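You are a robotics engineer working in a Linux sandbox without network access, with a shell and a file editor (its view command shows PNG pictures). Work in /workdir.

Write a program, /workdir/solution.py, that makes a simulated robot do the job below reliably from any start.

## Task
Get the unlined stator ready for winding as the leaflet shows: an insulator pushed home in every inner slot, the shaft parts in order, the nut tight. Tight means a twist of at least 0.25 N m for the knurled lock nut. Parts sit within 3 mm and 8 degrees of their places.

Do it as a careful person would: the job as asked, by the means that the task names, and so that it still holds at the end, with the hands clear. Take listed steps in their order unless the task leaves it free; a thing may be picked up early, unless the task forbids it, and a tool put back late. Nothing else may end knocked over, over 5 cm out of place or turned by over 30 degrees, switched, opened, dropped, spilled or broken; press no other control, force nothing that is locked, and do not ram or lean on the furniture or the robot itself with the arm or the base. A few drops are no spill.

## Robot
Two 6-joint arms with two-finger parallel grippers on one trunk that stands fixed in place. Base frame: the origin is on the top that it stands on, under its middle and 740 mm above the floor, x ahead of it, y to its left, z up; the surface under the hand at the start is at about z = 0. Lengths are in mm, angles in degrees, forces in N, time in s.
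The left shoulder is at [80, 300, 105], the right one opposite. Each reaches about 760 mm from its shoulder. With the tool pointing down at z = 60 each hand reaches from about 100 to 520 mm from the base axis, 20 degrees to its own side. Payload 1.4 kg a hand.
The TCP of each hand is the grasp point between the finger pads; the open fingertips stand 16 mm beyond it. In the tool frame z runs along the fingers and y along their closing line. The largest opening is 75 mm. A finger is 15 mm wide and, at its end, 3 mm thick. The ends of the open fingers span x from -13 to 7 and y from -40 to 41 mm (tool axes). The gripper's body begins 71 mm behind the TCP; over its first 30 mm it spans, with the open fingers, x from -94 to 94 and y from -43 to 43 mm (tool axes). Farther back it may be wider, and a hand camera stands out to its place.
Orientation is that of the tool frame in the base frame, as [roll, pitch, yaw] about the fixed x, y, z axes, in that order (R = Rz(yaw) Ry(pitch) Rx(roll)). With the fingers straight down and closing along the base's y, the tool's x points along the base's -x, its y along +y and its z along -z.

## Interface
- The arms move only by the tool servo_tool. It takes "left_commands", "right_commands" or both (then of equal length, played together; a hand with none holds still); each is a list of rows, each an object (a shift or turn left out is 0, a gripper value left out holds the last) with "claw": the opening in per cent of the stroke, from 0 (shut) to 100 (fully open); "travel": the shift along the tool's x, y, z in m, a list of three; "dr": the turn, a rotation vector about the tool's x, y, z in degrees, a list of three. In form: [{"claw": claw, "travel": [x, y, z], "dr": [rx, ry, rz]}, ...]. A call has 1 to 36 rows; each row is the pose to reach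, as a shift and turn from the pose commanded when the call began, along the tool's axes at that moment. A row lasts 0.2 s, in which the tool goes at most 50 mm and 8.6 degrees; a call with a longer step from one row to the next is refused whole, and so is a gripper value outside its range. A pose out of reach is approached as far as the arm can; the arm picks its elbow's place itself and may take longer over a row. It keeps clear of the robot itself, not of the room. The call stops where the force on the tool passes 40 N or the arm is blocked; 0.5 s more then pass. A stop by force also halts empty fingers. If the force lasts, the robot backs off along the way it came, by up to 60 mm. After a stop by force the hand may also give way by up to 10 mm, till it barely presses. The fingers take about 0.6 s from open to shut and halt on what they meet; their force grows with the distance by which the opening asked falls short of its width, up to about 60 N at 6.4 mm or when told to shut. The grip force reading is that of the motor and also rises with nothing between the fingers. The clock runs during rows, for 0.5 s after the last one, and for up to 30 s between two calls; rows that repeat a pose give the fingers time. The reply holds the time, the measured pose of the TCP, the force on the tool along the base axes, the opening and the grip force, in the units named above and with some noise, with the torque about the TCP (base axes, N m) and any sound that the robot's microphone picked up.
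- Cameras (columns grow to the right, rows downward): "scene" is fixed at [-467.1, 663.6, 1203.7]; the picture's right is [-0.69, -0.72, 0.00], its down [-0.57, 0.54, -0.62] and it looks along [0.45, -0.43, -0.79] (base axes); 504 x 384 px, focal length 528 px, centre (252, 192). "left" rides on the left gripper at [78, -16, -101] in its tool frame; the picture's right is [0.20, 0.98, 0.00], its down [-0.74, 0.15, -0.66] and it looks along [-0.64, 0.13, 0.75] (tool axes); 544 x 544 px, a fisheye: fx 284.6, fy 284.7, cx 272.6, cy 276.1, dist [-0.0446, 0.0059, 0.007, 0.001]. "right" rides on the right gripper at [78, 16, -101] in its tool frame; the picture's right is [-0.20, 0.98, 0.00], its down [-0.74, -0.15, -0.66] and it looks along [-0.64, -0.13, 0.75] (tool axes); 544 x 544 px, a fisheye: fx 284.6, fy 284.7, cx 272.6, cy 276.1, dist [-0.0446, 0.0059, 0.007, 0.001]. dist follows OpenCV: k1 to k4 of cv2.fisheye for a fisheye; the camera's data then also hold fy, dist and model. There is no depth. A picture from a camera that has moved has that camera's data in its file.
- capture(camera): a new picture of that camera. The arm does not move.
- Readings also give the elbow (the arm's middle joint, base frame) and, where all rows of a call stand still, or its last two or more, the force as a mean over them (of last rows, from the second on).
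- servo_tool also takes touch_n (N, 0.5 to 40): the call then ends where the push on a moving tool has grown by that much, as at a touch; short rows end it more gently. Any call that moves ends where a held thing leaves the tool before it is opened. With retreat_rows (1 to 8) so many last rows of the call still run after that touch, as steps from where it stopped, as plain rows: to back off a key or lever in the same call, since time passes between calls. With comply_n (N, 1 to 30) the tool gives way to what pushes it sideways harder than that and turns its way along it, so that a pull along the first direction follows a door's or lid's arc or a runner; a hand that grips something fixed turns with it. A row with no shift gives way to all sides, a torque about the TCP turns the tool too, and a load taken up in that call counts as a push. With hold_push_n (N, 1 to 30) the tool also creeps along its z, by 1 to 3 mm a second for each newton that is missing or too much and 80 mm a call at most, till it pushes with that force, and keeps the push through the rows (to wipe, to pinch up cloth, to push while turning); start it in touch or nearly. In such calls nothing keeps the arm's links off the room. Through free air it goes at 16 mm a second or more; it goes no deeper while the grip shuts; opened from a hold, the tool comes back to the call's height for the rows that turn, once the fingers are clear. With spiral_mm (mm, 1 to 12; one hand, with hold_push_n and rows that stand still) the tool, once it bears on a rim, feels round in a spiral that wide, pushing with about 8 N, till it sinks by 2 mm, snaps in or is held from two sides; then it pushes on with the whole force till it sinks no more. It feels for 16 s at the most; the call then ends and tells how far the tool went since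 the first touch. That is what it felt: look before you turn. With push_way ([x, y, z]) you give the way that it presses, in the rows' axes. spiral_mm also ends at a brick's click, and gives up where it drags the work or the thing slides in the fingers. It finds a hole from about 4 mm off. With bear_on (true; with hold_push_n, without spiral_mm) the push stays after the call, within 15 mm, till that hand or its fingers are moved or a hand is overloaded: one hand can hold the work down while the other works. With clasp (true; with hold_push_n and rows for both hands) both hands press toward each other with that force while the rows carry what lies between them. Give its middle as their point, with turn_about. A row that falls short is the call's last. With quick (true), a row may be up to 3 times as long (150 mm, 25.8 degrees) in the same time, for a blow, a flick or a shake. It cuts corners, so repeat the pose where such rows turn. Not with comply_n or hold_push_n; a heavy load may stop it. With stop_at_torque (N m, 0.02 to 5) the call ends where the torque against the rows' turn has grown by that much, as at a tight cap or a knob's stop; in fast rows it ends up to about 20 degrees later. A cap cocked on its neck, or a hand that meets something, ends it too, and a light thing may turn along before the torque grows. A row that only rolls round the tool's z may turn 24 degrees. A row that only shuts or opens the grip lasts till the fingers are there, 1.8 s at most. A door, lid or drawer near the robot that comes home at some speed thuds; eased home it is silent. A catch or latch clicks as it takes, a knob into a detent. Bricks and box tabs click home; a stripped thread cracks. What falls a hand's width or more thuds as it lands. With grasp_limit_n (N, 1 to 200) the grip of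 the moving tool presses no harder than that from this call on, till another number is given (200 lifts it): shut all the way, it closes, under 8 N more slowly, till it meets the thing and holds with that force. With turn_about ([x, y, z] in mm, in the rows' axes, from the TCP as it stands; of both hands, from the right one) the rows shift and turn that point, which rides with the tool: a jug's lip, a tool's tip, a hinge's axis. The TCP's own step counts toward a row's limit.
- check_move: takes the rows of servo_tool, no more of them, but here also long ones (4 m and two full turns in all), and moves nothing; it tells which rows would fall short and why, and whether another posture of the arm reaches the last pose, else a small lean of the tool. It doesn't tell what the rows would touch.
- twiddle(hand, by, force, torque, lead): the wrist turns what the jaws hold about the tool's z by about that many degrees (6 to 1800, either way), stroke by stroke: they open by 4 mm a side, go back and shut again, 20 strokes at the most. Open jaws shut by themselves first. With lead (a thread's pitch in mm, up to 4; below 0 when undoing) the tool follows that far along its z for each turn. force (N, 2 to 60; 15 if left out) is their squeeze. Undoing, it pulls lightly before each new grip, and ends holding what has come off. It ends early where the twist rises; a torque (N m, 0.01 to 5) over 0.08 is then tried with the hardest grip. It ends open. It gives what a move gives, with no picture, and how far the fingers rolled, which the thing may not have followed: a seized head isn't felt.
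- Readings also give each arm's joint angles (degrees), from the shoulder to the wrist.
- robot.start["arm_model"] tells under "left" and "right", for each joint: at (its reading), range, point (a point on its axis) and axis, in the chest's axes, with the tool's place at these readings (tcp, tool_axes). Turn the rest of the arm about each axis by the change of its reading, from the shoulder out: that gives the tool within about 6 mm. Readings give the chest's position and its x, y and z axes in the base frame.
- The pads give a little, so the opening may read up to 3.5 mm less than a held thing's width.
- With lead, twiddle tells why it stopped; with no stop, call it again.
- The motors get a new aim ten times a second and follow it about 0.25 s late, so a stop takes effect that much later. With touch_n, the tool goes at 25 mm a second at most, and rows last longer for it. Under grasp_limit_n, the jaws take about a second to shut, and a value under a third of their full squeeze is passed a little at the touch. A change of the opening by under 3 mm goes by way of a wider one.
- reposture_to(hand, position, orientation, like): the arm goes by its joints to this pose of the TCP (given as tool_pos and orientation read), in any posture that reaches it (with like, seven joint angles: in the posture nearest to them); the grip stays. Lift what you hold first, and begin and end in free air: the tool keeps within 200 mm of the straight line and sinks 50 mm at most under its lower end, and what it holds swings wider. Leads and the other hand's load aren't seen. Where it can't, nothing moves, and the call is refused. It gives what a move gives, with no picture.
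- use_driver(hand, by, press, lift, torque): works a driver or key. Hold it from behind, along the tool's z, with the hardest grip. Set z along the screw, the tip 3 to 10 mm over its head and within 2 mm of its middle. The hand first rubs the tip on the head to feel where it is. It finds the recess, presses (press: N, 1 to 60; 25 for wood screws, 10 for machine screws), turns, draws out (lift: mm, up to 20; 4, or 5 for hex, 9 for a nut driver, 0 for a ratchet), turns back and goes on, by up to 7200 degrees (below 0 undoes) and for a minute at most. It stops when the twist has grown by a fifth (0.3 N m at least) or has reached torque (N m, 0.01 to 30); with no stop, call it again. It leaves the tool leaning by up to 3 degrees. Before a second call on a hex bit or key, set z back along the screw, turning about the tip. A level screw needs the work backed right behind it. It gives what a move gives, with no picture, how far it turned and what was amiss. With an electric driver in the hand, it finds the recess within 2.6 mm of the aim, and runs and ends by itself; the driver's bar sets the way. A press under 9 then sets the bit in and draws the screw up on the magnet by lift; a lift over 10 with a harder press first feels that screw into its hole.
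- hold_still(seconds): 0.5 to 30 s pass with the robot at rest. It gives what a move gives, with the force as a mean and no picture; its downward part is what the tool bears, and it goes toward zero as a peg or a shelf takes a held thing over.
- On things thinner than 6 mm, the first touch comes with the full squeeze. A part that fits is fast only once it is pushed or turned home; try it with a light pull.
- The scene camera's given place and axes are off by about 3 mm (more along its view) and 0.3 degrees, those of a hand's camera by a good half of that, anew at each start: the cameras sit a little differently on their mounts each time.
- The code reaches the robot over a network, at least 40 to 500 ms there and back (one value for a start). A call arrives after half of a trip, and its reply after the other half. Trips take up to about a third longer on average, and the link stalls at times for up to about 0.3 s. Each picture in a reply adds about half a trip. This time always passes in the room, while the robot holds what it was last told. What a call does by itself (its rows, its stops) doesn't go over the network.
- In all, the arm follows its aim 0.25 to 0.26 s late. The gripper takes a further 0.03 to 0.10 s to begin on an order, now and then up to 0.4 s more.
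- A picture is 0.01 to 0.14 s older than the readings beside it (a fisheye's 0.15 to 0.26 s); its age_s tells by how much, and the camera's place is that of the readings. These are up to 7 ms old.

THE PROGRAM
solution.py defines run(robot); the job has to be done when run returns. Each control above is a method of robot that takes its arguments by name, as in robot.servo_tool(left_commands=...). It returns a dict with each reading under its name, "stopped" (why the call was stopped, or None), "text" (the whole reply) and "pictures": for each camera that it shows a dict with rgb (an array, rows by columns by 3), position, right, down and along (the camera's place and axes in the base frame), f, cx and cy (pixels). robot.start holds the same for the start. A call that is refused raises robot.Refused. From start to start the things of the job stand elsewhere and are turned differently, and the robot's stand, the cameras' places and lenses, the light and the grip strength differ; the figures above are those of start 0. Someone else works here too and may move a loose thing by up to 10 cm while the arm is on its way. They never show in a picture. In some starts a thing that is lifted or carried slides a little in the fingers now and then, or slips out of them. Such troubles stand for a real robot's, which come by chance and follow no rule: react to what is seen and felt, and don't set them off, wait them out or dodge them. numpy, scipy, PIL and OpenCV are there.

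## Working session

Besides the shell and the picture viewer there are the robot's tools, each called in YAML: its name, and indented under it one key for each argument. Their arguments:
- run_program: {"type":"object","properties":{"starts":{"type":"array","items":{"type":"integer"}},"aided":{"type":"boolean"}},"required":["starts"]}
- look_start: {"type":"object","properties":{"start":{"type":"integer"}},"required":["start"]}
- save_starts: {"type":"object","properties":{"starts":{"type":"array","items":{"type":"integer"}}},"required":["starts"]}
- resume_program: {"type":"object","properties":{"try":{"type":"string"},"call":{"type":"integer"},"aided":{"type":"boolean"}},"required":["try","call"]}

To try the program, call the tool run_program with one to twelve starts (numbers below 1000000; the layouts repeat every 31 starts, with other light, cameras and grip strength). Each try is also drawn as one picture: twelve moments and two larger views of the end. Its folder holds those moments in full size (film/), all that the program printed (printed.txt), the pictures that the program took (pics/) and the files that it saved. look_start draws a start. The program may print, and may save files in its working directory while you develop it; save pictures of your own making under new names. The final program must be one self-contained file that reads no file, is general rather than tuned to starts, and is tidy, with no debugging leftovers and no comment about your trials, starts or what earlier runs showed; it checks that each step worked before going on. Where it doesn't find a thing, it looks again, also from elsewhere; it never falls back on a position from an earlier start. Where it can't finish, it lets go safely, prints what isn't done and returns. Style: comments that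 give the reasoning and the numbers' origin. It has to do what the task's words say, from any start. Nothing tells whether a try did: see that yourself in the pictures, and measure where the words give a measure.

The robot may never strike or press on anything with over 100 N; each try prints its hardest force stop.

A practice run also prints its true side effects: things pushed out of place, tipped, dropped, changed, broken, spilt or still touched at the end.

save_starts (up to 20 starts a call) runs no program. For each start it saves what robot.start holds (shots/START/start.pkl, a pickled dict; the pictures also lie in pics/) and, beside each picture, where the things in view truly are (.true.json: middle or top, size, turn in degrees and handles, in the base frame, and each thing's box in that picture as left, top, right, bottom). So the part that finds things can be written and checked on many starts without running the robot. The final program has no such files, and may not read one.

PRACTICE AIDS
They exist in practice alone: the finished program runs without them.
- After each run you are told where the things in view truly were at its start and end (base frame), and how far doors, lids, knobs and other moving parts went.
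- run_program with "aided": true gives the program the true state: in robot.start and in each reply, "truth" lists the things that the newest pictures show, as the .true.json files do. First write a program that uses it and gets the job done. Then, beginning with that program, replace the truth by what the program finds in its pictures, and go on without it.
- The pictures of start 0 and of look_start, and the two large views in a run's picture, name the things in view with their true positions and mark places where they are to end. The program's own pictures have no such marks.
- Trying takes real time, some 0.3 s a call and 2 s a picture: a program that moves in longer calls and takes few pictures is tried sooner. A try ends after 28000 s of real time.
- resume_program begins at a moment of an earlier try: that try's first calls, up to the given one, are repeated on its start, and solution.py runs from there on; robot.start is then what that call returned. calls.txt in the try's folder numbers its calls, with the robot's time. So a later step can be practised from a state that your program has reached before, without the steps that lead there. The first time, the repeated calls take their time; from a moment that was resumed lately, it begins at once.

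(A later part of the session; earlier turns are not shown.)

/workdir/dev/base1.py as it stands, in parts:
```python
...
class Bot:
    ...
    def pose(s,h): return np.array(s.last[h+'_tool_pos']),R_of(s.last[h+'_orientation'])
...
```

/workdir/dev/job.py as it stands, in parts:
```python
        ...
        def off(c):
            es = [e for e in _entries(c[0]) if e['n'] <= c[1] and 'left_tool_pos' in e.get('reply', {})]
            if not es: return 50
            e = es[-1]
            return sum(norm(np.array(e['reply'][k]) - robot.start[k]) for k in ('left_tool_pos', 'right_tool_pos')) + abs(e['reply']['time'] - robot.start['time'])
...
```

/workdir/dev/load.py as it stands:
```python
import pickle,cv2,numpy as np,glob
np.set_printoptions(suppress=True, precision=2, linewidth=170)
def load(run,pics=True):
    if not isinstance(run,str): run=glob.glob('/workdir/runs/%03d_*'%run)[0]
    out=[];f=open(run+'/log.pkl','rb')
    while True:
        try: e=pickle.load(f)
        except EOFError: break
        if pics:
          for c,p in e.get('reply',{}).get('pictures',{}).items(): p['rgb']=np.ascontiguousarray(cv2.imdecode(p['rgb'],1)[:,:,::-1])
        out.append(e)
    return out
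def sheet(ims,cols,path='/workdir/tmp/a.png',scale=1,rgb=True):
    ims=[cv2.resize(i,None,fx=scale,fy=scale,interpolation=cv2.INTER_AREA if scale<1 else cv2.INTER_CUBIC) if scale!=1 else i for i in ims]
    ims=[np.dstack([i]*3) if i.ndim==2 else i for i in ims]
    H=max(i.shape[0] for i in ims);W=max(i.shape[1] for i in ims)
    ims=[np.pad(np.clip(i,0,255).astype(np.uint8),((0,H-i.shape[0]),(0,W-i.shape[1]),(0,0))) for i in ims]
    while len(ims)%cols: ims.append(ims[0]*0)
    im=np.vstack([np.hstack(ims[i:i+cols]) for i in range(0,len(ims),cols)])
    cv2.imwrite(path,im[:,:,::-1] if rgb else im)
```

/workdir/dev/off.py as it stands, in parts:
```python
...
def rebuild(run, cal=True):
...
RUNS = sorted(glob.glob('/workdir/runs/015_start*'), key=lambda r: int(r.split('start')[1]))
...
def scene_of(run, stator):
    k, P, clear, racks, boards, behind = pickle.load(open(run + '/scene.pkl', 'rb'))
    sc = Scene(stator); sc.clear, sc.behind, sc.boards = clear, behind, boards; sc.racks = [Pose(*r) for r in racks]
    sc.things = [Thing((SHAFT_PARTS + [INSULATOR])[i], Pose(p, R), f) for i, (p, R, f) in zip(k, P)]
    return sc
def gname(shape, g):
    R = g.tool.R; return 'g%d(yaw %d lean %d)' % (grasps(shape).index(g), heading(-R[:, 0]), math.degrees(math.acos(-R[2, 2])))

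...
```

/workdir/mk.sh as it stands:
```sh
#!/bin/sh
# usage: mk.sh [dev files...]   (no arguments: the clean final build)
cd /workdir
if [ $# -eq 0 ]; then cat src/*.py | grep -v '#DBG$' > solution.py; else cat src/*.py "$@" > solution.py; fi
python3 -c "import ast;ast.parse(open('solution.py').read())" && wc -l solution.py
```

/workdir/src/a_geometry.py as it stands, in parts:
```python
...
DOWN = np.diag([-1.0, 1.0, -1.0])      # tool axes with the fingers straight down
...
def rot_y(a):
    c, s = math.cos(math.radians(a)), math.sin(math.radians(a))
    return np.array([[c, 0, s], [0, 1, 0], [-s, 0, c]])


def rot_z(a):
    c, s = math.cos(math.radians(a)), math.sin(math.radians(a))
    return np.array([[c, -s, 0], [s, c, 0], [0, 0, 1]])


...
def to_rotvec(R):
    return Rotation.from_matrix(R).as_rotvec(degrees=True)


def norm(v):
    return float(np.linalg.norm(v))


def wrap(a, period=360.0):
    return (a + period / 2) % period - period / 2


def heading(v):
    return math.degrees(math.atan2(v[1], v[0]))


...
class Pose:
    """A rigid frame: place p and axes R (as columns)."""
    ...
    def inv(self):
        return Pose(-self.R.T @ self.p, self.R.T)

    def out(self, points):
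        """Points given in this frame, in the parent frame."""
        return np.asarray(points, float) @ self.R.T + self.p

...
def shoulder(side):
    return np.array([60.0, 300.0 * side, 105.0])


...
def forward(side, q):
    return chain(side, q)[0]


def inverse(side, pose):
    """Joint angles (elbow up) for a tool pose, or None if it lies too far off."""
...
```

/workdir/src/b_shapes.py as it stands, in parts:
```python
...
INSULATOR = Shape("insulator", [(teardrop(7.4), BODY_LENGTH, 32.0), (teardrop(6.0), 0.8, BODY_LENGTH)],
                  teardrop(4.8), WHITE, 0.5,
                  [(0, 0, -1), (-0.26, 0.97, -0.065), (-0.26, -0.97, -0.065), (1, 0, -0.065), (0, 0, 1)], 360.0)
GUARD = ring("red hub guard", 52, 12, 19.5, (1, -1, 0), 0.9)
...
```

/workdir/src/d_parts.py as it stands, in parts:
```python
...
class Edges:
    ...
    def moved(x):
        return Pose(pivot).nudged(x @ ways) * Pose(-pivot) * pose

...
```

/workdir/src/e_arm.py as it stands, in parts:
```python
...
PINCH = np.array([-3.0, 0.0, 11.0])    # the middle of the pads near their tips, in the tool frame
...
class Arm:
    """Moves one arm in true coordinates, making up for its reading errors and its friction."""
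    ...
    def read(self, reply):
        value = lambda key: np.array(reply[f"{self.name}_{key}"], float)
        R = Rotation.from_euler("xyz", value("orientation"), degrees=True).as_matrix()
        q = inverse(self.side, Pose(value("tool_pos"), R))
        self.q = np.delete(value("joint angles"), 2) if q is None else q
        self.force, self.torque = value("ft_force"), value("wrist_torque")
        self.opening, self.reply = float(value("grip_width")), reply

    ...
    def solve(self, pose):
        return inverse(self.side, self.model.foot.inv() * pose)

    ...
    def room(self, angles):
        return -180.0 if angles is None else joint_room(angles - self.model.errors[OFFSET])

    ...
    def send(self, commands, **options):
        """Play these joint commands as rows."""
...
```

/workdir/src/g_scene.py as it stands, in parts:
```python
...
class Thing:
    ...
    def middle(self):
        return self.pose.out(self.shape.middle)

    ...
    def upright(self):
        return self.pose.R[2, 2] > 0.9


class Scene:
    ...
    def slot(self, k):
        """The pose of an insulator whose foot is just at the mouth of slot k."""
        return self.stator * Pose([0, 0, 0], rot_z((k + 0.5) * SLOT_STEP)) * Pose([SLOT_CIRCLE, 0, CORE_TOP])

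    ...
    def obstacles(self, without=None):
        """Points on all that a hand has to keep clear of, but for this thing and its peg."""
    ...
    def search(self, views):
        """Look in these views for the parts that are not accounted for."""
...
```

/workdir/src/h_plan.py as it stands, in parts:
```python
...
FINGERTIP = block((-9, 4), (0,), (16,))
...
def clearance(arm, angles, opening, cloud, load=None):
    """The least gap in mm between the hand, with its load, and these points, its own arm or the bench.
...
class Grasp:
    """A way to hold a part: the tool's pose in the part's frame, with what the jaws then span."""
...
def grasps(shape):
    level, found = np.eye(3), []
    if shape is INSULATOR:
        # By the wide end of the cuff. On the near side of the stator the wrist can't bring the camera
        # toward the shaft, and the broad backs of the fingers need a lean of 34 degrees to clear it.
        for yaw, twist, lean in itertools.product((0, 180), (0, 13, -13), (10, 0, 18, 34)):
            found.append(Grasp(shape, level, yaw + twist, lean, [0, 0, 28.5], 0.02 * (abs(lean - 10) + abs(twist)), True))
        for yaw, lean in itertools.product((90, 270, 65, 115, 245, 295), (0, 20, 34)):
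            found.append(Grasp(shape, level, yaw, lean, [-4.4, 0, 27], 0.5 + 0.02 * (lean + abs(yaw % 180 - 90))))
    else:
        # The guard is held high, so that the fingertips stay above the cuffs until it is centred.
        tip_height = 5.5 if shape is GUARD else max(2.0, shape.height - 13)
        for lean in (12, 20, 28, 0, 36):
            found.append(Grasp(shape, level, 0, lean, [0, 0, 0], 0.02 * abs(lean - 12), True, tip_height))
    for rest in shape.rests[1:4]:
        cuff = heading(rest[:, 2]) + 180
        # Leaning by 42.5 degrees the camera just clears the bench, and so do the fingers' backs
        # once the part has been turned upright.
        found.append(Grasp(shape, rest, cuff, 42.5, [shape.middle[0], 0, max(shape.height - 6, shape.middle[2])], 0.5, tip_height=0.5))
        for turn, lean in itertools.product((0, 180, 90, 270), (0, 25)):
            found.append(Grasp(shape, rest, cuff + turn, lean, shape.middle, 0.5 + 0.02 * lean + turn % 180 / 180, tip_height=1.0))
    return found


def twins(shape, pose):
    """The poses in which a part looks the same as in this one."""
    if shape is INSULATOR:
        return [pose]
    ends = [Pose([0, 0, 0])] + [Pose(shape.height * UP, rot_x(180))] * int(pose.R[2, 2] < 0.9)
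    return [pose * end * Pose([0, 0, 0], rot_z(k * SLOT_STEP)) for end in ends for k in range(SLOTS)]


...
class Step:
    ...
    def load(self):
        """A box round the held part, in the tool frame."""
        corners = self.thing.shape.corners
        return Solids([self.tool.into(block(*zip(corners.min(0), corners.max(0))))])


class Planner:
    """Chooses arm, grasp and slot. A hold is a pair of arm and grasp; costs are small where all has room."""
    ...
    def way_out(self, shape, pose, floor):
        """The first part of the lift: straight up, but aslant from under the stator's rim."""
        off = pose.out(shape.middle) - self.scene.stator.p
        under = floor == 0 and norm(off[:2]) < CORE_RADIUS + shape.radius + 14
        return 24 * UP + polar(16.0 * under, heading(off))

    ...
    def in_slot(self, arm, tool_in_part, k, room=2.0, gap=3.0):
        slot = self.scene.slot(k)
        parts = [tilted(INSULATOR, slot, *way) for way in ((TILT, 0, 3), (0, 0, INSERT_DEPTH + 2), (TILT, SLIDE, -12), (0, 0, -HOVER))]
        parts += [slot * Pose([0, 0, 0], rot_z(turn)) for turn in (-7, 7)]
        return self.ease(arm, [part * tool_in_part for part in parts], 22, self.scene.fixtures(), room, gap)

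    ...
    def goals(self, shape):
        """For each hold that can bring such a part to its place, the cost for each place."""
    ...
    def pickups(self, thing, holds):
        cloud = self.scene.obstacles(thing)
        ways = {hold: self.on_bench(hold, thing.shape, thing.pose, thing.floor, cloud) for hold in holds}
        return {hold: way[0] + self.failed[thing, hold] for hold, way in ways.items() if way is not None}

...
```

```bash
cd /workdir && export OMP_NUM_THREADS=1 && cat > tmp/p2.py <<'E'
exec(open('dev/off.py').read())
for run in RUNS:
    arms,stator,views,truth=rebuild(run);sc=scene_of(run,stator);pl=Planner(sc,arms)
    g=pl.goals(INSULATOR)
    print(run[-7:],'stator',stator.p[:2],'wrist offs',[a.model.errors[3:6].round(1) for a in arms])
    print('   holds per slot',[sum(k in c for c in g.values()) for k in range(14)])
    for th in sc.things:
        holds=list(itertools.product(arms,grasps(th.shape)))
        p=pl.pickups(th,holds)
        if len(p)<3: print('   few',th.shape.name,th.middle.round(),th.upright,'yaw %d'%heading(th.pose.R[:,0]),'r',[round(norm((th.middle-shoulder(s))[:2])) for s in (1,-1)],'to stator %d'%norm((th.middle-stator.p)[:2]),[h[0].name[0]+gname(th.shape,h[1]) for h in p])
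E
python3 tmp/p2.py
```

```text
_start0 stator [285.38  89.57] wrist offs [array([1.2, 2.6, 2.8]), array([-0.2, -1.8, -0.7])]
   holds per slot [4, 4, 5, 2, 1, 1, 1, 3, 5, 5, 4, 2, 1, 1]
_start1 stator [285.75  41.02] wrist offs [array([-0.3, -2.2,  1.1]), array([ 2. , -0.8, -0.4])]
   holds per slot [1, 3, 3, 1, 1, 1, 2, 4, 5, 2, 2, 2, 1, 1]
   few insulator [154. 300.  16.] True yaw 68 r [94, 607] to stator 290 []
_start3 stator [284.22 190.53] wrist offs [array([ 1.9, -2.6, -0.3]), array([-0.1, -1.5, -4.6])]
   holds per slot [4, 4, 4, 4, 1, 0, 0, 1, 5, 5, 5, 4, 4, 4]
_start4 stator [234.01 139.33] wrist offs [array([ 1.1, -0.7,  2.2]), array([-4.6,  0.7, -2.3])]
   holds per slot [4, 4, 4, 2, 0, 0, 1, 4, 5, 5, 5, 5, 4, 4]
   few insulator [158. 300.  16.] True yaw 51 r [98, 608] to stator 177 ['lg5(yaw 13 lean 0)']
_start5 stator [286.07 -10.75] wrist offs [array([-1.1,  0.6,  1.1]), array([ 0.1, -2.8, -0.9])]
   holds per slot [1, 1, 2, 2, 2, 1, 4, 2, 1, 1, 1, 3, 0, 1]
   few insulator [ 284. -127.    6.] False yaw -64 r [482, 283] to stator 116 []
   few insulator [ 170. -392.    6.] False yaw 2 r [701, 144] to stator 398 ['rg43(yaw -74 lean 86)', 'rg44(yaw -74 lean 61)']
_start6 stator [285.69 -10.42] wrist offs [array([-3.9, -0.2,  2.1]), array([ 1. , -2.7,  2. ])]
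   holds per slot [1, 1, 2, 2, 2, 3, 4, 2, 1, 1, 1, 3, 2, 1]
   few red hub guard [377.  56.   6.] True yaw 0 r [399, 477] to stator 112 ['lg0(yaw 0 lean 11)', 'lg3(yaw 0 lean 0)']
   few insulator [ 158. -270.   28.] True yaw -3 r [578, 102] to stator 289 []
   few insulator [ 155. -303.   28.] True yaw -3 r [611, 95] to stator 320 []
   few insulator [ 278. -119.   16.] True yaw 26 r [472, 283] to stator 108 ['rg27(yaw -90 lean 0)', 'rg32(yaw 65 lean 34)']
_start7 stator [284.92  40.6 ] wrist offs [array([ 2. ,  2. , -0.3]), array([-6.1, -0.3,  2.6])]
   holds per slot [2, 4, 4, 1, 1, 1, 1, 4, 5, 3, 2, 2, 1, 1]
   few insulator [149. 248.  16.] True yaw 111 r [103, 555] to stator 247 []
   few insulator [161. 290.  16.] True yaw -67 r [102, 598] to stator 278 []
_start8 stator [285.5   40.11] wrist offs [array([-2.8, -0.4,  0.9]), array([ 4.5,  1.2, -2.4])]
   holds per slot [1, 0, 3, 1, 1, 1, 5, 4, 1, 2, 2, 3, 3, 2]
   few green index plate [390.  15.   5.] True yaw 0 r [436, 456] to stator 107 []
   few insulator [304. 145.  16.] True yaw -161 r [289, 508] to stator 106 ['lg32(yaw 65 lean 34)']
   few insulator [181.  36.  16.] True yaw 124 r [291, 357] to stator 104 ['lg30(yaw 65 lean 0)']
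```

```bash
cd /workdir && export OMP_NUM_THREADS=1 && cat > tmp/p3.py <<'E'
exec(open('dev/off.py').read())
run=RUNS[int(sys.argv[1])]
arms,stator,views,truth=rebuild(run);sc=scene_of(run,stator);pl=Planner(sc,arms)
a=arms[0] if stator.p[1]>0 else arms[1]
print(run[-7:],stator.p,'slot heading rel. to shoulder',[round(wrap(heading(sc.slot(k).R[:,0])-heading(shoulder(a.side)-stator.p))) for k in range(14)])
for yaw in (0,13,45,65,90,115,167,180):
  for lean in (-30,-22,-12,0,10,20,34):
    g=Grasp(INSULATOR,np.eye(3),yaw,lean,[0,0,28.5] if yaw%180<20 or yaw==167 else [-4.4,0,28.5],0,True)
    cs=[pl.in_slot(a,g.tool,k) for k in range(14)]
    if any(c is not None for c in cs): print('%4d %4d'%(yaw,lean),' '.join('  . ' if c is None else '%4.1f'%c for c in cs))
E
python3 tmp/p3.py 2; python3 tmp/p3.py 4
```

```text
_start3 [284.22 190.53   0.  ] slot heading rel. to shoulder [-141, -115, -90, -64, -38, -12, 13, 39, 65, 90, 116, 142, 168, -167]
   0  -30   .    .    .   0.7  0.8   .    .   0.6  0.7   .    .    .    .    . 
   0  -22   .    .   0.6  0.4   .    .    .   0.5  0.4   .    .    .    .    . 
   0  -12   .    .   0.3  0.2   .    .    .    .   0.2  0.3   .    .    .    . 
   0    0  0.2  0.2  0.2  0.3   .    .    .    .   0.2  0.2  0.2  0.2  0.3  0.3
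   0   10  0.9  1.0  1.2  1.4   .    .    .    .   1.3  1.2  1.1  1.0  1.0  0.9
  13  -30   .    .   0.9  0.7   .    .    .   0.8  1.0   .    .    .    .    . 
  13  -22   .    .   0.7  0.5   .    .    .   0.6  0.7   .    .    .    .    . 
  13  -12   .   0.6  0.5  0.5   .    .    .   0.5  0.5  0.6   .    .    .    . 
  13    0  0.4  0.4  0.4   .    .    .    .    .   0.4  0.4  0.4  0.4  0.5  0.5
  45  -30   .   0.4  0.3   .    .    .   0.4   .    .    .    .    .    .    . 
  45  -22   .   0.3  0.4   .    .    .   0.4  0.5   .    .    .    .    .    . 
  45  -12  0.3  0.2   .    .    .    .   0.3  0.3  0.4   .    .    .    .    . 
  65  -30  0.5  0.4   .    .    .   0.5  0.7   .    .    .    .    .    .    . 
  65  -22  0.5  0.4   .    .    .   0.5  0.7   .    .    .    .    .    .    . 
  65  -12  1.3  1.4   .    .    .   1.5  1.4  1.5   .    .    .    .    .   1.4
  90  -30  1.4   .    .    .   1.4  1.5   .    .    .    .    .    .    .   1.3
 180   34   .    .    .   1.5  1.3   .    .   1.3  1.5   .    .    .    .    . 
_start5 [286.07 -10.75   0.  ] slot heading rel. to shoulder [141, 167, -168, -142, -116, -91, -65, -39, -13, 12, 38, 64, 89, 115]
   0  -30   .    .    .    .    .    .   0.6   .    .    .    .   0.6   .    . 
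   0  -22   .    .    .    .    .    .   0.3   .    .    .    .   0.3   .    . 
   0  -12   .    .    .    .    .    .   0.2   .    .    .    .   0.2   .    . 
   0    0   .    .    .    .    .    .   0.3   .    .    .    .   0.3   .    . 
   0   10  1.2  1.3  1.4  1.4  1.4   .    .    .    .    .    .    .    .   1.3
  13  -30   .    .    .    .    .    .   0.8   .    .    .   1.0  1.0   .    . 
  13  -22   .    .    .    .    .   0.8  0.7   .    .    .    .   0.7   .    . 
  13  -12   .    .    .    .    .    .   0.6   .    .    .    .   0.6   .    . 
  13    0   .    .    .    .    .    .    .    .    .    .    .   0.6   .    . 
  45  -30   .    .    .    .   0.5   .    .    .    .   0.4   .    .    .    . 
  45  -22   .    .    .    .   0.5   .    .    .    .   0.5   .    .    .    . 
  45  -12   .    .    .    .   0.4   .    .    .    .    .    .    .    .    . 
  65  -30   .    .    .    .   0.7   .    .    .    .   0.7   .    .    .    . 
  90  -30   .    .   1.6   .    .    .    .    .   1.6   .    .    .    .    . 
 180   34   .    .    .    .    .    .   1.4  1.3  1.3  1.3  1.3  1.4   .    . 
```

```bash
cd /workdir && export OMP_NUM_THREADS=1 && python3 - <<'E'
s=open('src/h_plan.py').read()
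old=s[s.index("        # By the wide end of the cuff."):s.index("    return found\n\n\ndef twins")]
new='''        # Best by the wide end of the cuff, with the camera toward the shaft. On the near side of the stator
        # the wrist can't turn so far. There the broad backs of the fingers clear the shaft at a lean of 34
        # degrees, and their thick roots, with the cuff held by its two ends, at a lean of -24 degrees.
        for yaw, twist, lean in itertools.product((0, 180), (0, 13, -13), (5, 10, 0, 18, 34, -12, -24)):
            found.append(Grasp(shape, level, yaw + twist, lean, [0, 0, 28.5], 0.02 * (abs(lean - 8) + abs(twist)), True))
        for yaw, twist, lean in itertools.product((90, 270), (0, 20, -20), (0, 18, 34, -12, -24, -32)):
            found.append(Grasp(shape, level, yaw + twist, lean, [-4.4, 0, 28], 0.4 + 0.02 * (abs(lean) + abs(twist)), lean < 0))
    else:
        # The guard is held high, so that the fingertips stay above the cuffs until it is centred.
        tip_height = 5.5 if shape is GUARD else max(2.0, shape.height - 13)
        for lean in (12, 20, 28, 6, 0, 36, -12, -24):
            found.append(Grasp(shape, level, 0, lean, [0, 0, 0], 0.02 * abs(lean - 12), True, tip_height))
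    for rest in shape.rests[1:4]:
        cuff = heading(rest[:, 2]) + 180
        # Leaning by 42.5 degrees the camera just clears the bench, and so do the fingers' backs
        # once the part has been turned upright.
        found.append(Grasp(shape, rest, cuff, 42.5, [shape.middle[0], 0, max(shape.height - 6, shape.middle[2])], 0.5, tip_height=0.5))
        for turn, lean in itertools.product((0, 180, 90, 270), (0, 25, -20, 38)):
            found.append(Grasp(shape, rest, cuff + turn, lean, shape.middle, 0.5 + 0.02 * abs(lean) + turn % 180 / 180, tip_height=1.0))
'''
open('src/h_plan.py','w').write(s.replace(old,new))
E
time python3 tmp/p2.py
```

```text
_start0 stator [285.38  89.57] wrist offs [array([1.2, 2.6, 2.8]), array([-0.2, -1.8, -0.7])]
   holds per slot [10, 9, 14, 8, 2, 5, 4, 9, 14, 10, 9, 8, 5, 7]
_start1 stator [285.75  41.02] wrist offs [array([-0.3, -2.2,  1.1]), array([ 2. , -0.8, -0.4])]
   holds per slot [6, 9, 11, 4, 3, 5, 6, 13, 11, 8, 4, 7, 4, 4]
   few insulator [154. 300.  16.] True yaw 68 r [94, 607] to stator 290 ['lg5(yaw 0 lean 11)', 'lg19(yaw -13 lean 11)']
_start3 stator [284.22 190.53] wrist offs [array([ 1.9, -2.6, -0.3]), array([-0.1, -1.5, -4.6])]
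   holds per slot [10, 10, 11, 12, 4, 5, 4, 5, 13, 12, 11, 10, 8, 9]
_start4 stator [234.01 139.33] wrist offs [array([ 1.1, -0.7,  2.2]), array([-4.6,  0.7, -2.3])]
   holds per slot [9, 10, 12, 6, 3, 4, 3, 10, 13, 9, 12, 10, 8, 10]
_start5 stator [286.07 -10.75] wrist offs [array([-1.1,  0.6,  1.1]), array([ 0.1, -2.8, -0.9])]
   holds per slot [3, 3, 8, 4, 4, 2, 11, 6, 3, 4, 3, 8, 3, 3]
   few insulator [ 284. -127.    6.] False yaw -64 r [482, 283] to stator 116 ['rg94(yaw -127 lean 87)']
_start6 stator [285.69 -10.42] wrist offs [array([-3.9, -0.2,  2.1]), array([ 1. , -2.7,  2. ])]
   holds per slot [3, 2, 6, 5, 3, 9, 11, 5, 4, 4, 2, 9, 6, 2]
   few insulator [ 155. -303.   28.] True yaw -3 r [611, 95] to stator 320 []
_start7 stator [284.92  40.6 ] wrist offs [array([ 2. ,  2. , -0.3]), array([-6.1, -0.3,  2.6])]
   holds per slot [5, 9, 12, 3, 5, 6, 3, 11, 11, 6, 7, 7, 5, 7]
   few insulator [149. 248.  16.] True yaw 111 r [103, 555] to stator 247 ['lg75(yaw -109 lean 11)']
_start8 stator [285.5   40.11] wrist offs [array([-2.8, -0.4,  0.9]), array([ 4.5,  1.2, -2.4])]
   holds per slot [4, 1, 7, 4, 4, 3, 12, 10, 4, 6, 5, 8, 6, 5]
   few green index plate [390.  15.   5.] True yaw 0 r [436, 456] to stator 107 []
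real	0m20.960s
user	0m20.841s
sys	0m0.100s
```

```bash
cd /workdir && export OMP_NUM_THREADS=1 && cat > tmp/p4.py <<'E'
exec(open('dev/off.py').read())
run=RUNS[int(sys.argv[1])];P=np.array(eval(sys.argv[2]))
arms,stator,views,truth=rebuild(run);sc=scene_of(run,stator);pl=Planner(sc,arms)
th=min(sc.things,key=lambda t:norm(t.middle[:2]-P));cloud=sc.obstacles(th);n=0
for a in arms:
 for g in grasps(th.shape):
  for tw in twins(th.shape,th.pose):
    tool=tw*g.tool
    if not(abs(tool.R[2,1])<0.09 and tool.R[2,2]<-0.7 and tool.out(FINGERTIP)[:,2].min()>th.floor-1): continue
    qs=[a.solve(t) for t in (tool,tool.moved(pl.way_out(th.shape,th.pose,th.floor)))]
    if min(a.room(q) for q in qs)<-3: continue
    c=[clearance(a,q,g.opening,cloud) for q in qs]
    if min(c)>float(sys.argv[3]): print(a.name[0],gname(th.shape,g),'cam %d'%heading(tool.R[:,0]),qs[0].round(),'room',[round(a.room(q)) for q in qs],'gap',np.round(c,1),'own %.1f'%clearance(a,qs[0],g.opening,np.zeros((0,3))))
E
python3 tmp/p4.py 5 '155,-303' -25; python3 tmp/p4.py 7 '390,15' -8
```

```text
r g0(yaw 0 lean 4) cam 176 [  0. -36. 146.  66.  90.   4.] room [23, 17] gap [ -9.2 -12.7] own -9.2
r g1(yaw 0 lean 10) cam 176 [  1. -42. 148.  65.  90.   4.] room [24, 18] gap [-14.1  -8.4] own -14.1
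r g2(yaw 0 lean 0) cam 176 [ -0. -29. 144.  67.  90.   3.] room [22, 17] gap [ -7.8 -13.2] own -7.8
r g3(yaw 0 lean 18) cam 176 [  2. -53. 151.  65.  91.   5.] room [24, 19] gap [-15.  -10.9] own -15.0
r g4(yaw 0 lean 34) cam 176 [ 10. -76. 156.  69.  97.  12.] room [11, 15] gap [-17.4 -12.6] own -17.4
r g5(yaw 0 lean 11) cam 176 [ -1. -15. 139.  69.  89.   2.] room [20, 14] gap [-14.2 -13.8] own -14.2
r g6(yaw 0 lean 24) cam 176 [ -1.  -1. 133.  73.  89.   2.] room [16, 10] gap [-7.1 -6.1] own -7.1
r g7(yaw 13 lean 4) cam -170 [  3. -36. 146.  66.  89.  -7.] room [23, 17] gap [ -9.2 -11.2] own -9.2
r g8(yaw 13 lean 10) cam -170 [  2. -42. 148.  66.  88.  -8.] room [23, 18] gap [-14.9  -8.9] own -14.9
r g9(yaw 13 lean 0) cam -170 [  4. -29. 144.  67.  90.  -6.] room [22, 17] gap [ -7.8 -12.1] own -7.8
r g10(yaw 13 lean 18) cam -170 [ -1. -53. 151.  66.  87. -10.] room [23, 19] gap [-14.8 -10.7] own -14.8
r g11(yaw 13 lean 34) cam -170 [-16. -75. 156.  69.  76. -21.] room [12, 16] gap [-17.6 -12.4] own -17.6
r g12(yaw 13 lean 11) cam -170 [  5. -15. 139.  69.  91.  -5.] room [20, 14] gap [-14.1 -13.3] own -14.1
r g13(yaw 13 lean 24) cam -170 [  6.  -1. 133.  73.  91.  -4.] room [16, 10] gap [-9.2 -7.1] own -9.2
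r g14(yaw -13 lean 4) cam 163 [ -3. -36. 146.  66.  91.  14.] room [23, 17] gap [-8.6 -7.5] own -8.6
r g15(yaw -13 lean 10) cam 163 [ -1. -42. 148.  66.  93.  16.] room [23, 18] gap [-11.7  -5.5] own -11.7
r g16(yaw -13 lean 0) cam 163 [ -4. -29. 144.  67.  90.  12.] room [22, 16] gap [-8.9 -9.1] own -8.9
r g17(yaw -13 lean 18) cam 163 [  4. -52. 151.  66.  96.  20.] room [23, 18] gap [-13.7 -10.1] own -13.7
r g18(yaw -13 lean 34) cam 163 [ 31. -70. 155.  72. 113.  42.] room [17, 15] gap [-16.2 -12.8] own -16.2
r g19(yaw -13 lean 11) cam 163 [ -7. -15. 139.  69.  88.  10.] room [20, 14] gap [-12.1 -10.5] own -12.1
r g20(yaw -13 lean 24) cam 163 [ -8.  -1. 134.  73.  87.   7.] room [16, 10] gap [-6.2 -4.9] own -6.2
r g40(yaw 167 lean 11) cam -16 [  46.  -65.  155.   85.  100. -118.] room [-2, -3] gap [-16.9 -17. ] own -16.9
r g42(yaw 90 lean 0) cam -93 [ 24. -39. 148.  72.  89. -62.] room [17, 11] gap [-8.7 -6.8] own -8.7
r g43(yaw 90 lean 18) cam -93 [ -9. -42. 148.  77.  72. -95.] room [12, 7] gap [-8.1 -5.1] own -8.1
r g45(yaw 90 lean 11) cam -93 [ 39. -29. 147.  71.  98. -47.] room [18, 11] gap [-8.4 -8.5] own -8.4
r g46(yaw 90 lean 24) cam -93 [ 49. -17. 145.  71. 104. -36.] room [18, 11] gap [-6.6 -6.7] own -6.6
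r g47(yaw 90 lean 32) cam -93 [ 53.  -8. 144.  72. 106. -30.] room [17, 10] gap [-5.4 -5.7] own -5.4
r g48(yaw 110 lean 0) cam -73 [ 27. -43. 149.  75.  89. -79.] room [14, 9] gap [-14.4  -9.7] own -14.4
r g49(yaw 110 lean 18) cam -73 [  -8.  -38.  147.   80.   74. -115.] room [1, 1] gap [-9.3 -9.3] own -9.3
r g51(yaw 110 lean 11) cam -73 [ 47. -36. 150.  74.  99. -59.] room [15, 9] gap [-13.5  -9.8] own -13.5
r g52(yaw 110 lean 24) cam -73 [ 60. -25. 149.  73. 106. -44.] room [16, 10] gap [-17.2  -9.7] own -17.2
r g53(yaw 110 lean 32) cam -73 [ 66. -15. 149.  72. 109. -36.] room [17, 10] gap [-11.4 -10.3] own -11.4
r g54(yaw 70 lean 0) cam -113 [ 20. -35. 146.  70.  89. -47.] room [19, 13] gap [-4.4 -4.5] own -4.4
r g55(yaw 70 lean 18) cam -113 [ -8. -46. 149.  73.  73. -74.] room [16, 11] gap [-11.6  -7. ] own -11.6
r g56(yaw 70 lean 34) cam -113 [ -41.  -39.  150.   82.   58. -111.] room [5, 2] gap [-15.  -8.] own -15.0
r g57(yaw 70 lean 11) cam -113 [ 31. -23. 144.  70.  96. -36.] room [19, 13] gap [0.4 1.8] own 1.9
r g58(yaw 70 lean 24) cam -113 [ 37. -10. 141.  71. 101. -28.] room [18, 11] gap [-2.2  1.4] own 2.9
r g59(yaw 70 lean 32) cam -113 [ 40.  -1. 139.  73. 103. -23.] room [16, 10] gap [-3.5 -0.6] own 3.0
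r g60(yaw -90 lean 0) cam 86 [-23. -41. 148.  74.  90.  70.] room [15, 10] gap [-8.8 -6.9] own -8.8
r g61(yaw -90 lean 18) cam 86 [ 11. -40. 147.  78. 107. 105.] room [11, 5] gap [-10.1  -9.4] own -10.1
r g63(yaw -90 lean 11) cam 86 [-40. -32. 148.  72.  81.  52.] room [17, 11] gap [-8.2 -8.2] own -8.2
r g64(yaw -90 lean 24) cam 86 [-51. -20. 147.  72.  75.  40.] room [17, 11] gap [-8. -8.] own -8.0
r g65(yaw -90 lean 32) cam 86 [-56. -11. 146.  72.  72.  33.] room [17, 10] gap [-6.9 -7. ] own -6.9
r g66(yaw -69 lean 0) cam 106 [-20. -37. 147.  71.  90.  54.] room [18, 12] gap [-5.2 -5.2] own -5.2
r g67(yaw -69 lean 18) cam 106 [ 11. -44. 148.  75. 107.  84.] room [14, 9] gap [-8.5 -6.7] own -8.5
r g68(yaw -69 lean 34) cam 106 [ 41. -35. 148.  83. 120. 119.] room [1, 1] gap [-16.3  -9.3] own -16.3
r g69(yaw -69 lean 11) cam 106 [-32. -26. 145.  71.  83.  41.] room [18, 12] gap [0.2 0.2] own 0.2
r g70(yaw -69 lean 24) cam 106 [-40. -13. 143.  71.  78.  31.] room [18, 11] gap [2.4 1.9] own 2.4
r g71(yaw -69 lean 32) cam 106 [-43.  -4. 141.  72.  75.  26.] room [17, 10] gap [ 2.9 -0.6] own 2.9
r g72(yaw -109 lean 0) cam 66 [-25. -45. 149.  77.  90.  88.] room [12, 7] gap [-11.4  -8.9] own -11.4
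r g75(yaw -109 lean 11) cam 66 [-48. -40. 151.  75.  80.  65.] room [14, 8] gap [-14.   -8.7] own -14.0
r g76(yaw -109 lean 24) cam 66 [-64. -29. 152.  74.  73.  47.] room [15, 8] gap [-17.4 -10.3] own -17.4
r g77(yaw -109 lean 32) cam 66 [-71. -19. 152.  73.  70.  38.] room [16, 9] gap [-12.9 -11.3] own -12.9
r g78(yaw -74 lean 43) cam 101 [-51.   9. 139.  73.  72.  21.] room [16, 9] gap [-4.  -1.2] own -1.3
r g95(yaw 74 lean 43) cam -108 [ 47.  11. 136.  74. 106. -19.] room [15, 9] gap [-10.   -0.6] own -1.3
l g0(yaw 0 lean 11) cam 180 [39. 40. 75. 56. 97. 39.] room [29, 22] gap [1.3 8. ] own 80.0
l g1(yaw 0 lean 19) cam 180 [ 42.  34.  86.  46. 103.  40.] room [40, 33] gap [-5.   6.4] own 71.9
l g3(yaw 0 lean 6) cam 180 [38. 45. 66. 64. 93. 38.] room [21, 13] gap [ 5.  -0.9] own 81.2
l g3(yaw 0 lean 6) cam 128 [ 40.  46.  65.  63.  88. -11.] room [22, 13] gap [-7.4 -4.6] own 81.2
l g4(yaw 0 lean 0) cam 180 [37. 51. 56. 73. 90. 37.] room [12, 2] gap [-0.9 -5.9] own 71.0
r g0(yaw 0 lean 11) cam 154 [ 44.  40.  74.  63. 100.  70.] room [30, 24] gap [ 0.9 -1.4] own 80.0
r g1(yaw 0 lean 19) cam 154 [ 48.  37.  78.  59. 108.  72.] room [34, 28] gap [-5.   3.8] own 71.9
r g3(yaw 0 lean 6) cam 128 [42. 41. 73. 67. 95. 93.] room [22, 19] gap [-7.4 -4.6] own 81.2
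r g3(yaw 0 lean 6) cam 154 [42. 42. 71. 66. 95. 68.] room [27, 20] gap [-3.3 -6.8] own 81.2
r g7(yaw 0 lean 24) cam 102 [ 31.  31.  98.  44.  67. 110.] room [6, 7] gap [-3.2 -6.7] own 29.2
```

```bash
cd /workdir && grep -l check_move dev/*.py tmp/*.py; grep -h -i "robot itself\|own arm\|clear of" runs/*/printed.txt | cut -c1-250 | sort | uniq -c | sort -rn | head; for f in $(grep -l check_move dev/*.py); do echo "== $f"; cut -c1-220 $f; done; ls tmp | tr '\n' ' '
```

```text
a.png b.png cmd.py cov.py cov2.py fit.py g1.txt g2.txt gen.py gen2.py k.py kin.py lay.pkl lay.py leaf.py lm.py m0.png m1.png m2.png m3.png mont.py n1.py o0.txt o1.txt obs.pkl p1.py p2.py p3.py p4.py q1.py q2.py q3.py q4.py q5.py q6.py ring.py rings.pkl s0.png s1.png s1.py s2.py t.py t2.py t3.py tab.py v.py v2.py v3.py v4.py v5.py v6.py v7.py v8.py v9.py zs.pkl 
```

```bash
cd /workdir && cat > dev/exp10.py <<'E'
def log(*a): pass
def run(robot):
    arm = Arm(robot, 'left'); origin = forward(1, arm.command).inv(); first = True
    for yaw, lean in ((0, 0), (0, -24), (45, 0), (70, 0), (90, 0), (-90, 0), (70, -24), (0, 34)):
        R = rot_z(yaw) @ rot_y(-lean) @ DOWN; rows = []
        rs = (220, 180, 160, 140, 130, 120, 110, 100, 90, 80, 70, 60, 50)
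        for r in rs:
            step = origin * Pose(np.array([60 + r, 300, 40.]) - R @ PINCH, R)
            rows.append({"travel": (step.p / 1000).tolist(), "dr": to_rotvec(step.R).tolist(), "claw": 45})
        rep = robot.check_move(left_commands=rows)
        print(yaw, lean, rs if first else '', rep['text'][:900]); first = False
        print('    mine', [round(clearance(arm, inverse(1, Pose(np.array([60 + r, 300, 40.]) - R @ PINCH, R)), 34, np.zeros((0, 3)))) for r in rs])
E
./mk.sh dev/exp10.py
```

```text
1835 solution.py
```

run_program:
  starts: [0]
  aided: true

```text
start 0: the program ran to its end; ended at 1 s after 8 calls; force stops 0; side effects: none; picture: runs/022_start0/film.png
truly, at the start (base frame, mm): slot insulator middle [141.0, 460.0, 16.0], turned 78.0 degrees; slot insulator middle [182.0, 381.0, 16.0], turned -119.0 degrees; slot insulator middle [305.0, 354.0, 16.0], turned 147.0 degrees; slot insulator middle [238.0, 327.0, 28.0], turned -4.0 degrees; slot insulator middle [322.0, 295.0, 16.0], turned -4.0 degrees; slot insulator middle [234.0, 259.0, 28.0], turned -4.0 degrees; slot insulator middle [399.0, 237.0, 16.0], turned -169.0 degrees; slot insulator middle [396.0, 28.0, 16.0], turned 84.0 degrees; slot insulator middle [289.0, -61.0, 16.0], turned -75.0 degrees; slot insulator middle [164.0, -15.0, 28.0], turned 163.0 degrees; slot insulator middle [140.0, -52.0, 28.0], turned -11.0 degrees; slot insulator middle [134.0, -86.0, 28.0], turned -11.0 degrees; slot insulator middle [104.0, -146.0, 28.0], turned -13.0 degrees; slot insulator middle [106.0, -186.0, 16.0], turned -143.0 degrees; red hub guard middle [338.0, 477.0, 6.0], turned -139.0 degrees; brass shaft spacer middle [351.0, 247.0, 17.0],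 turned 120.0 degrees
truly, at the end (base frame, mm): slot insulator middle [141.0, 460.0, 16.0], turned 78.0 degrees; slot insulator middle [182.0, 381.0, 16.0], turned -119.0 degrees; slot insulator middle [305.0, 354.0, 16.0], turned 147.0 degrees; slot insulator middle [238.0, 327.0, 28.0], turned -4.0 degrees; slot insulator middle [322.0, 295.0, 16.0], turned -4.0 degrees; slot insulator middle [234.0, 259.0, 28.0], turned -4.0 degrees; slot insulator middle [399.0, 237.0, 16.0], turned -169.0 degrees; slot insulator middle [396.0, 28.0, 16.0], turned 84.0 degrees; slot insulator middle [289.0, -61.0, 16.0], turned -75.0 degrees; slot insulator middle [164.0, -15.0, 28.0], turned 163.0 degrees; slot insulator middle [140.0, -52.0, 28.0], turned -11.0 degrees; slot insulator middle [134.0, -86.0, 28.0], turned -11.0 degrees; slot insulator middle [104.0, -146.0, 28.0], turned -13.0 degrees; slot insulator middle [106.0, -186.0, 16.0], turned -143.0 degrees; red hub guard middle [338.0, 477.0, 6.0], turned -139.0 degrees; brass shaft spacer middle [351.0, 247.0, 17.0], turned 120.0 degrees
0 0 (220, 180, 160, 140, 130, 120, 110, 100, 90, 80, 70, 60, 50) left hand would fall short: row 4, 5, 6, 7, 8, 9, 10, 11, 12, 13 (row 4: the arm would meet the robot's body; short by 16.0 mm and 0.0 degrees; no clear posture reaches the last pose from here)
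    mine [99, 14, 2, -10, -15, -15, -11, -8, -7, -13, -12, -12, -18]
0 -24  left hand would fall short: row 9, 10, 11, 12, 13 (row 9: the arm would meet the robot's body; short by 9.0 mm and 0.0 degrees; no clear posture reaches the last pose from here)
    mine [65, 64, 23, 11, 6, 2, -3, -8, -14, -15, -14, -11, -7]
45 0  left hand would fall short: row 8, 9, 10, 11, 12, 13 (row 8: the arm would meet the robot's body; short by 6.0 mm and 0.0 degrees; no clear posture reaches the last pose from here)
    mine [68, 40, 26, 15, 15, 14, 10, 7, 2, -5, -12, -18, -18]
70 0  left hand would fall short: row 6, 7, 8, 9, 10, 11, 12, 13 (row 6: the arm would meet the robot's body; short by 9.0 mm and 0.0 degrees; no clear posture reaches the last pose from here)
    mine [99, 99, 41, 23, 18, 14, 7, 0, -9, -14, -18, -18, -18]
90 0  left hand would fall short: row 6, 7, 8, 9, 10, 11, 12, 13 (row 6: the arm would meet the robot's body; short by 12.0 mm and 0.0 degrees; no clear posture reaches the last pose from here)
    mine [99, 99, 45, 25, 17, 11, 2, -4, -14, -18, -18, -18, -18]
-90 0  left hand would fall short: row 6, 7, 8, 9, 10, 11, 12, 13 (row 6: the arm would meet the robot's body; short by 10.0 mm and 0.0 degrees; no clear posture reaches the last pose from here)
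    mine [99, 99, 45, 24, 17, 11, 2, -4, -14, -17, -18, -18, -18]
70 -24  left hand would fall short: row 8, 9, 10, 11, 12, 13 (row 8: the arm would meet the robot's body; short by 10.0 mm and 0.0 degrees; no clear posture reaches the last pose from here)
    mine [63, 62, 45, 35, 29, 20, 14, 8, 1, -3, -7, -8, -12]
0 34  left hand would fall short: row 2, 3, 4, 5, 6, 7, 8, 9, 10, 11, 12, 13 (row 2: the arm would meet the robot's body; short by 43.0 mm and 1.0 degrees; no clear posture reaches the last pose from here)
    mine [-9, -13, -14, -6, 0, -5, -14, -16, -15, -15, -12, -21, -19]
```

```bash
cd /workdir && cat > dev/exp10.py <<'E'
import re, pickle
def log(*a): pass
def run(robot):
    out = []
    for name, combos in (('left', itertools.product((20, 42, 70), (25, 50), (0, 20, -20, 45, -45, 70, -70, 90, -90, 110), (-36, -24, -12, 0, 15, 34))),):
        arm = Arm(robot, name); now = 75
        for opening, z, yaw, lean in combos:
            if opening != now: arm.claw = opening; arm.send([arm.command] * 4); now = opening
            if opening == 70 and z == 50: continue
            origin = forward(arm.side, arm.command).inv()
            R = rot_z(yaw) @ rot_y(-lean) @ DOWN; rows = []
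            rs = [270, 240] + list(range(220, 49, -5)[:34]); Q = []
            for r in rs:
                tool = Pose(np.array([60 + r, 300, z - (opening == 70) * 15.]) - R @ PINCH, R); step = origin * tool; Q.append(inverse(arm.side, tool))
                rows.append({"travel": (step.p / 1000).tolist(), "dr": to_rotvec(step.R).tolist(), "claw": opening / 0.75})
            t = robot.check_move(left_commands=rows)['text']
            out.append((opening, z, yaw, lean, rs, Q, t))
    pickle.dump(out, open('probe.pkl', 'wb'))
E
./mk.sh dev/exp10.py
```

```text
1841 solution.py
```

run_program:
  starts: [0]
  aided: true

```text
start 0: the program ran to its end; ended at 30 s after 303 calls; force stops 0; side effects: none; picture: runs/023_start0/film.png
truly, at the start (base frame, mm): slot insulator middle [141.0, 460.0, 16.0], turned 78.0 degrees; slot insulator middle [182.0, 381.0, 16.0], turned -119.0 degrees; slot insulator middle [305.0, 354.0, 16.0], turned 147.0 degrees; slot insulator middle [238.0, 327.0, 28.0], turned -4.0 degrees; slot insulator middle [322.0, 295.0, 16.0], turned -4.0 degrees; slot insulator middle [234.0, 259.0, 28.0], turned -4.0 degrees; slot insulator middle [399.0, 237.0, 16.0], turned -169.0 degrees; slot insulator middle [396.0, 28.0, 16.0], turned 84.0 degrees; slot insulator middle [289.0, -61.0, 16.0], turned -75.0 degrees; slot insulator middle [164.0, -15.0, 28.0], turned 163.0 degrees; slot insulator middle [140.0, -52.0, 28.0], turned -11.0 degrees; slot insulator middle [134.0, -86.0, 28.0], turned -11.0 degrees; slot insulator middle [104.0, -146.0, 28.0], turned -13.0 degrees; slot insulator middle [106.0, -186.0, 16.0], turned -143.0 degrees; red hub guard middle [338.0, 477.0, 6.0], turned -139.0 degrees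; brass shaft spacer middle [351.0, 247.0, 17.0], turned 120.0 degrees
truly, at the end (base frame, mm): slot insulator middle [141.0, 460.0, 16.0], turned 78.0 degrees; slot insulator middle [182.0, 381.0, 16.0], turned -119.0 degrees; slot insulator middle [305.0, 354.0, 16.0], turned 147.0 degrees; slot insulator middle [238.0, 327.0, 28.0], turned -4.0 degrees; slot insulator middle [322.0, 295.0, 16.0], turned -4.0 degrees; slot insulator middle [234.0, 259.0, 28.0], turned -4.0 degrees; slot insulator middle [399.0, 237.0, 16.0], turned -169.0 degrees; slot insulator middle [396.0, 28.0, 16.0], turned 84.0 degrees; slot insulator middle [289.0, -61.0, 16.0], turned -75.0 degrees; slot insulator middle [164.0, -15.0, 28.0], turned 163.0 degrees; slot insulator middle [140.0, -52.0, 28.0], turned -11.0 degrees; slot insulator middle [134.0, -86.0, 28.0], turned -11.0 degrees; slot insulator middle [104.0, -146.0, 28.0], turned -13.0 degrees; slot insulator middle [106.0, -186.0, 16.0], turned -143.0 degrees; red hub guard middle [338.0, 477.0, 6.0], turned -139.0 degrees; brass shaft spacer middle [351.0, 247.0, 17.0], turned 120.0 degrees
```

```bash
cd /workdir && cat > tmp/c1.py <<'E'
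exec(open('dev/off.py').read())
import re
D=pickle.load(open('runs/023_start0/probe.pkl','rb'))
class R_: start=load('runs/015_start0',pics=False)[0]['reply']
arm=Arm(R_,'left'); arm.model.foot=Pose([0,0,0])
T={}
for opening,z,yaw,lean,rs,Q,t in D:
    m=re.search(r'\(row (\d+): (.*?); short by ([\d.]+) mm and ([\d.]+)',t)
    if not m: lim,why=50,'-'
    else:
        k=int(m.group(1))-1; why='b' if 'body' in m.group(2) else 'j' if 'joint' in m.group(2) else m.group(2)[:12]; lim=rs[k]+float(m.group(3))
    mine=next((r+5 for r,q in zip(rs,Q) if q is None or clearance(arm,q,opening,np.zeros((0,3)))<0),50)
    T.setdefault((opening,z,yaw),[]).append('%4d%-1s(%3d)'%(lim,why,mine))
print('lean       ',*['%10d'%l for l in (-36,-24,-12,0,15,34)])
for k,v in T.items(): print('%3d %2d %4d'%k,*v)
print(set(re.search(r'\(row (\d+): (.*?);',d[-1]).group(2) for d in D if '(row' in d[-1]))
E
python3 tmp/c1.py
```

```text
lean               -36        -24        -12          0         15         34
 20 25    0  321j(105)  106b(125)  133b(140)  161b(170)  198b(205)  218b(225)
 20 25   20  311j(100)   84b(125)   96b(120)  112b(165)  148b(190)  157b(200)
 20 25  -20  311j(110)  111b(125)  137b(145)  161b(175)  193b(205)  209b(225)
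 20 25   45   50-( 65)   67b( 80)   83b( 85)   98b(120)  115b(130)  134b(135)
 20 25  -45   95b(120)  109b(120)  119b(115)  115b(150)  126b(150)  132b(145)
 20 25   70   71b( 85)   85b( 90)   98b( 95)  109b(105)  118b(110)  119b(120)
 20 25  -70   94b( 95)   89b( 90)   96b( 95)  105b(110)  112b(110)  113b(120)
 20 25   90   91b(100)  102b(100)  110b(105)  112b(105)  112b(105)  141j(120)
 20 25  -90   87b(100)   95b(100)  101b(105)  104b(105)  106b(105)  141j(120)
 20 25  110  113b(125)  116b(125)  114b(120)  113b(110)  109b(125)  277j(115)
 20 50    0  321j(100)   95b(120)  117b(135)  148b(155)  187b(200)  224b(225)
 20 50   20  321j(100)   68b(120)   73b(115)   87b(115)  106b(190)  168b(200)
 20 50  -20  320j(105)   98b(125)  119b(135)  149b(160)  182b(200)  218b(225)
 20 50   45  298j( 75)   75b( 80)   85b( 80)   96b( 90)  110b(110)  127b(135)
 20 50  -45  302j(120)   93b(115)  104b(110)  108b(100)  112b(135)  127b(145)
 20 50   70   79b( 90)   87b( 90)   95b( 95)  103b(105)  109b(110)  116b(115)
 20 50  -70   80b( 90)   86b( 90)   94b( 95)  102b(105)  109b(110)  112b(115)
 20 50   90   91b(100)   96b(100)   99b(105)  102b(105)  102b(100)  141j(110)
 20 50  -90   90b(100)   94b(100)   96b(105)  100b(105)  101b(100)  141j(110)
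 20 50  110  111b(125)  108b(125)  109b(120)  108b(110)  100b(110)  276j(110)
 42 25    0  321j(105)  106b(125)  133b(140)  161b(170)  198b(205)  218b(225)
 42 25   20  311j(100)   84b(125)   96b(120)  112b(165)  148b(190)  157b(200)
 42 25  -20  311j(110)  111b(125)  137b(145)  161b(175)  193b(205)  209b(225)
 42 25   45   65b( 70)   69b( 80)   86b( 85)  102b(120)  121b(130)  134b(135)
 42 25  -45   95b(120)  109b(120)  119b(115)  115b(150)  126b(150)  132b(145)
 42 25   70   79b( 85)   94b( 90)  105b(100)  115b(105)  122b(110)  122b(120)
 42 25  -70   94b( 95)   95b( 90)  106b(100)  115b(110)  121b(110)  121b(120)
 42 25   90  100b(110)  108b(110)  113b(115)  116b(110)  117b(105)  141j(120)
 42 25  -90  100b(110)  107b(110)  111b(115)  115b(110)  117b(105)  141j(120)
 42 25  110  121b(130)  121b(125)  123b(125)  124b(115)  121b(125)  277j(125)
 42 50    0  321j(100)   95b(120)  117b(135)  148b(155)  187b(200)  224b(225)
 42 50   20  321j(100)   68b(120)   73b(115)   87b(115)  106b(190)  168b(200)
 42 50  -20  320j(105)   98b(125)  119b(135)  149b(160)  182b(200)  218b(225)
 42 50   45  298j( 75)   80b( 80)   90b( 80)  101b( 95)  115b(110)  133b(135)
 42 50  -45  302j(120)   93b(115)  104b(110)  108b(100)  118b(135)  134b(145)
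 42 50   70   87b( 95)   96b( 95)  105b(100)  113b(105)  119b(110)  122b(120)
 42 50  -70   86b( 95)   95b( 95)  104b(100)  112b(105)  120b(110)  123b(120)
 42 50   90  103b(110)  107b(110)  110b(115)  113b(110)  113b(105)  141j(120)
 42 50  -90  102b(110)  105b(110)  108b(115)  111b(110)  112b(105)  141j(120)
 42 50  110  121b(130)  121b(125)  122b(125)  120b(110)  112b(125)  276j(120)
 70 25    0  304j(100)  112b(125)  140b(145)  165b(170)  201b(205)  209b(225)
 70 25   20  276j(100)   89b(125)  104b(140)  125b(165)  153b(190)  187b(200)
 70 25  -20  276j(105)  118b(125)  143b(145)  165b(175)  197b(205)  201b(225)
 70 25   45   64b( 65)   67b( 90)   82b(105)  104b(125)  123b(130)  131b(145)
 70 25  -45  100b(115)  117b(120)  125b(140)  125b(150)  121b(150)  169b(145)
 70 25   70   83b( 90)   97b(100)  114b(105)  125b(110)  133b(120)  132b(130)
 70 25  -70   99b(100)  100b(110)  115b(110)  124b(115)  130b(120)  131b(130)
 70 25   90  106b(120)  119b(120)  126b(125)  128b(125)  129b(120)  141j(135)
 70 25  -90  107b(120)  117b(120)  121b(125)  126b(125)  129b(120)  141j(135)
 70 25  110  133b(145)  135b(140)  135b(135)  137b(125)  135b(140)  277j(135)
{'joint 4 at its end (1 is at the shoulder)', "the arm would meet the robot's body", 'joint 6 at its end (1 is at the shoulder)'}
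```

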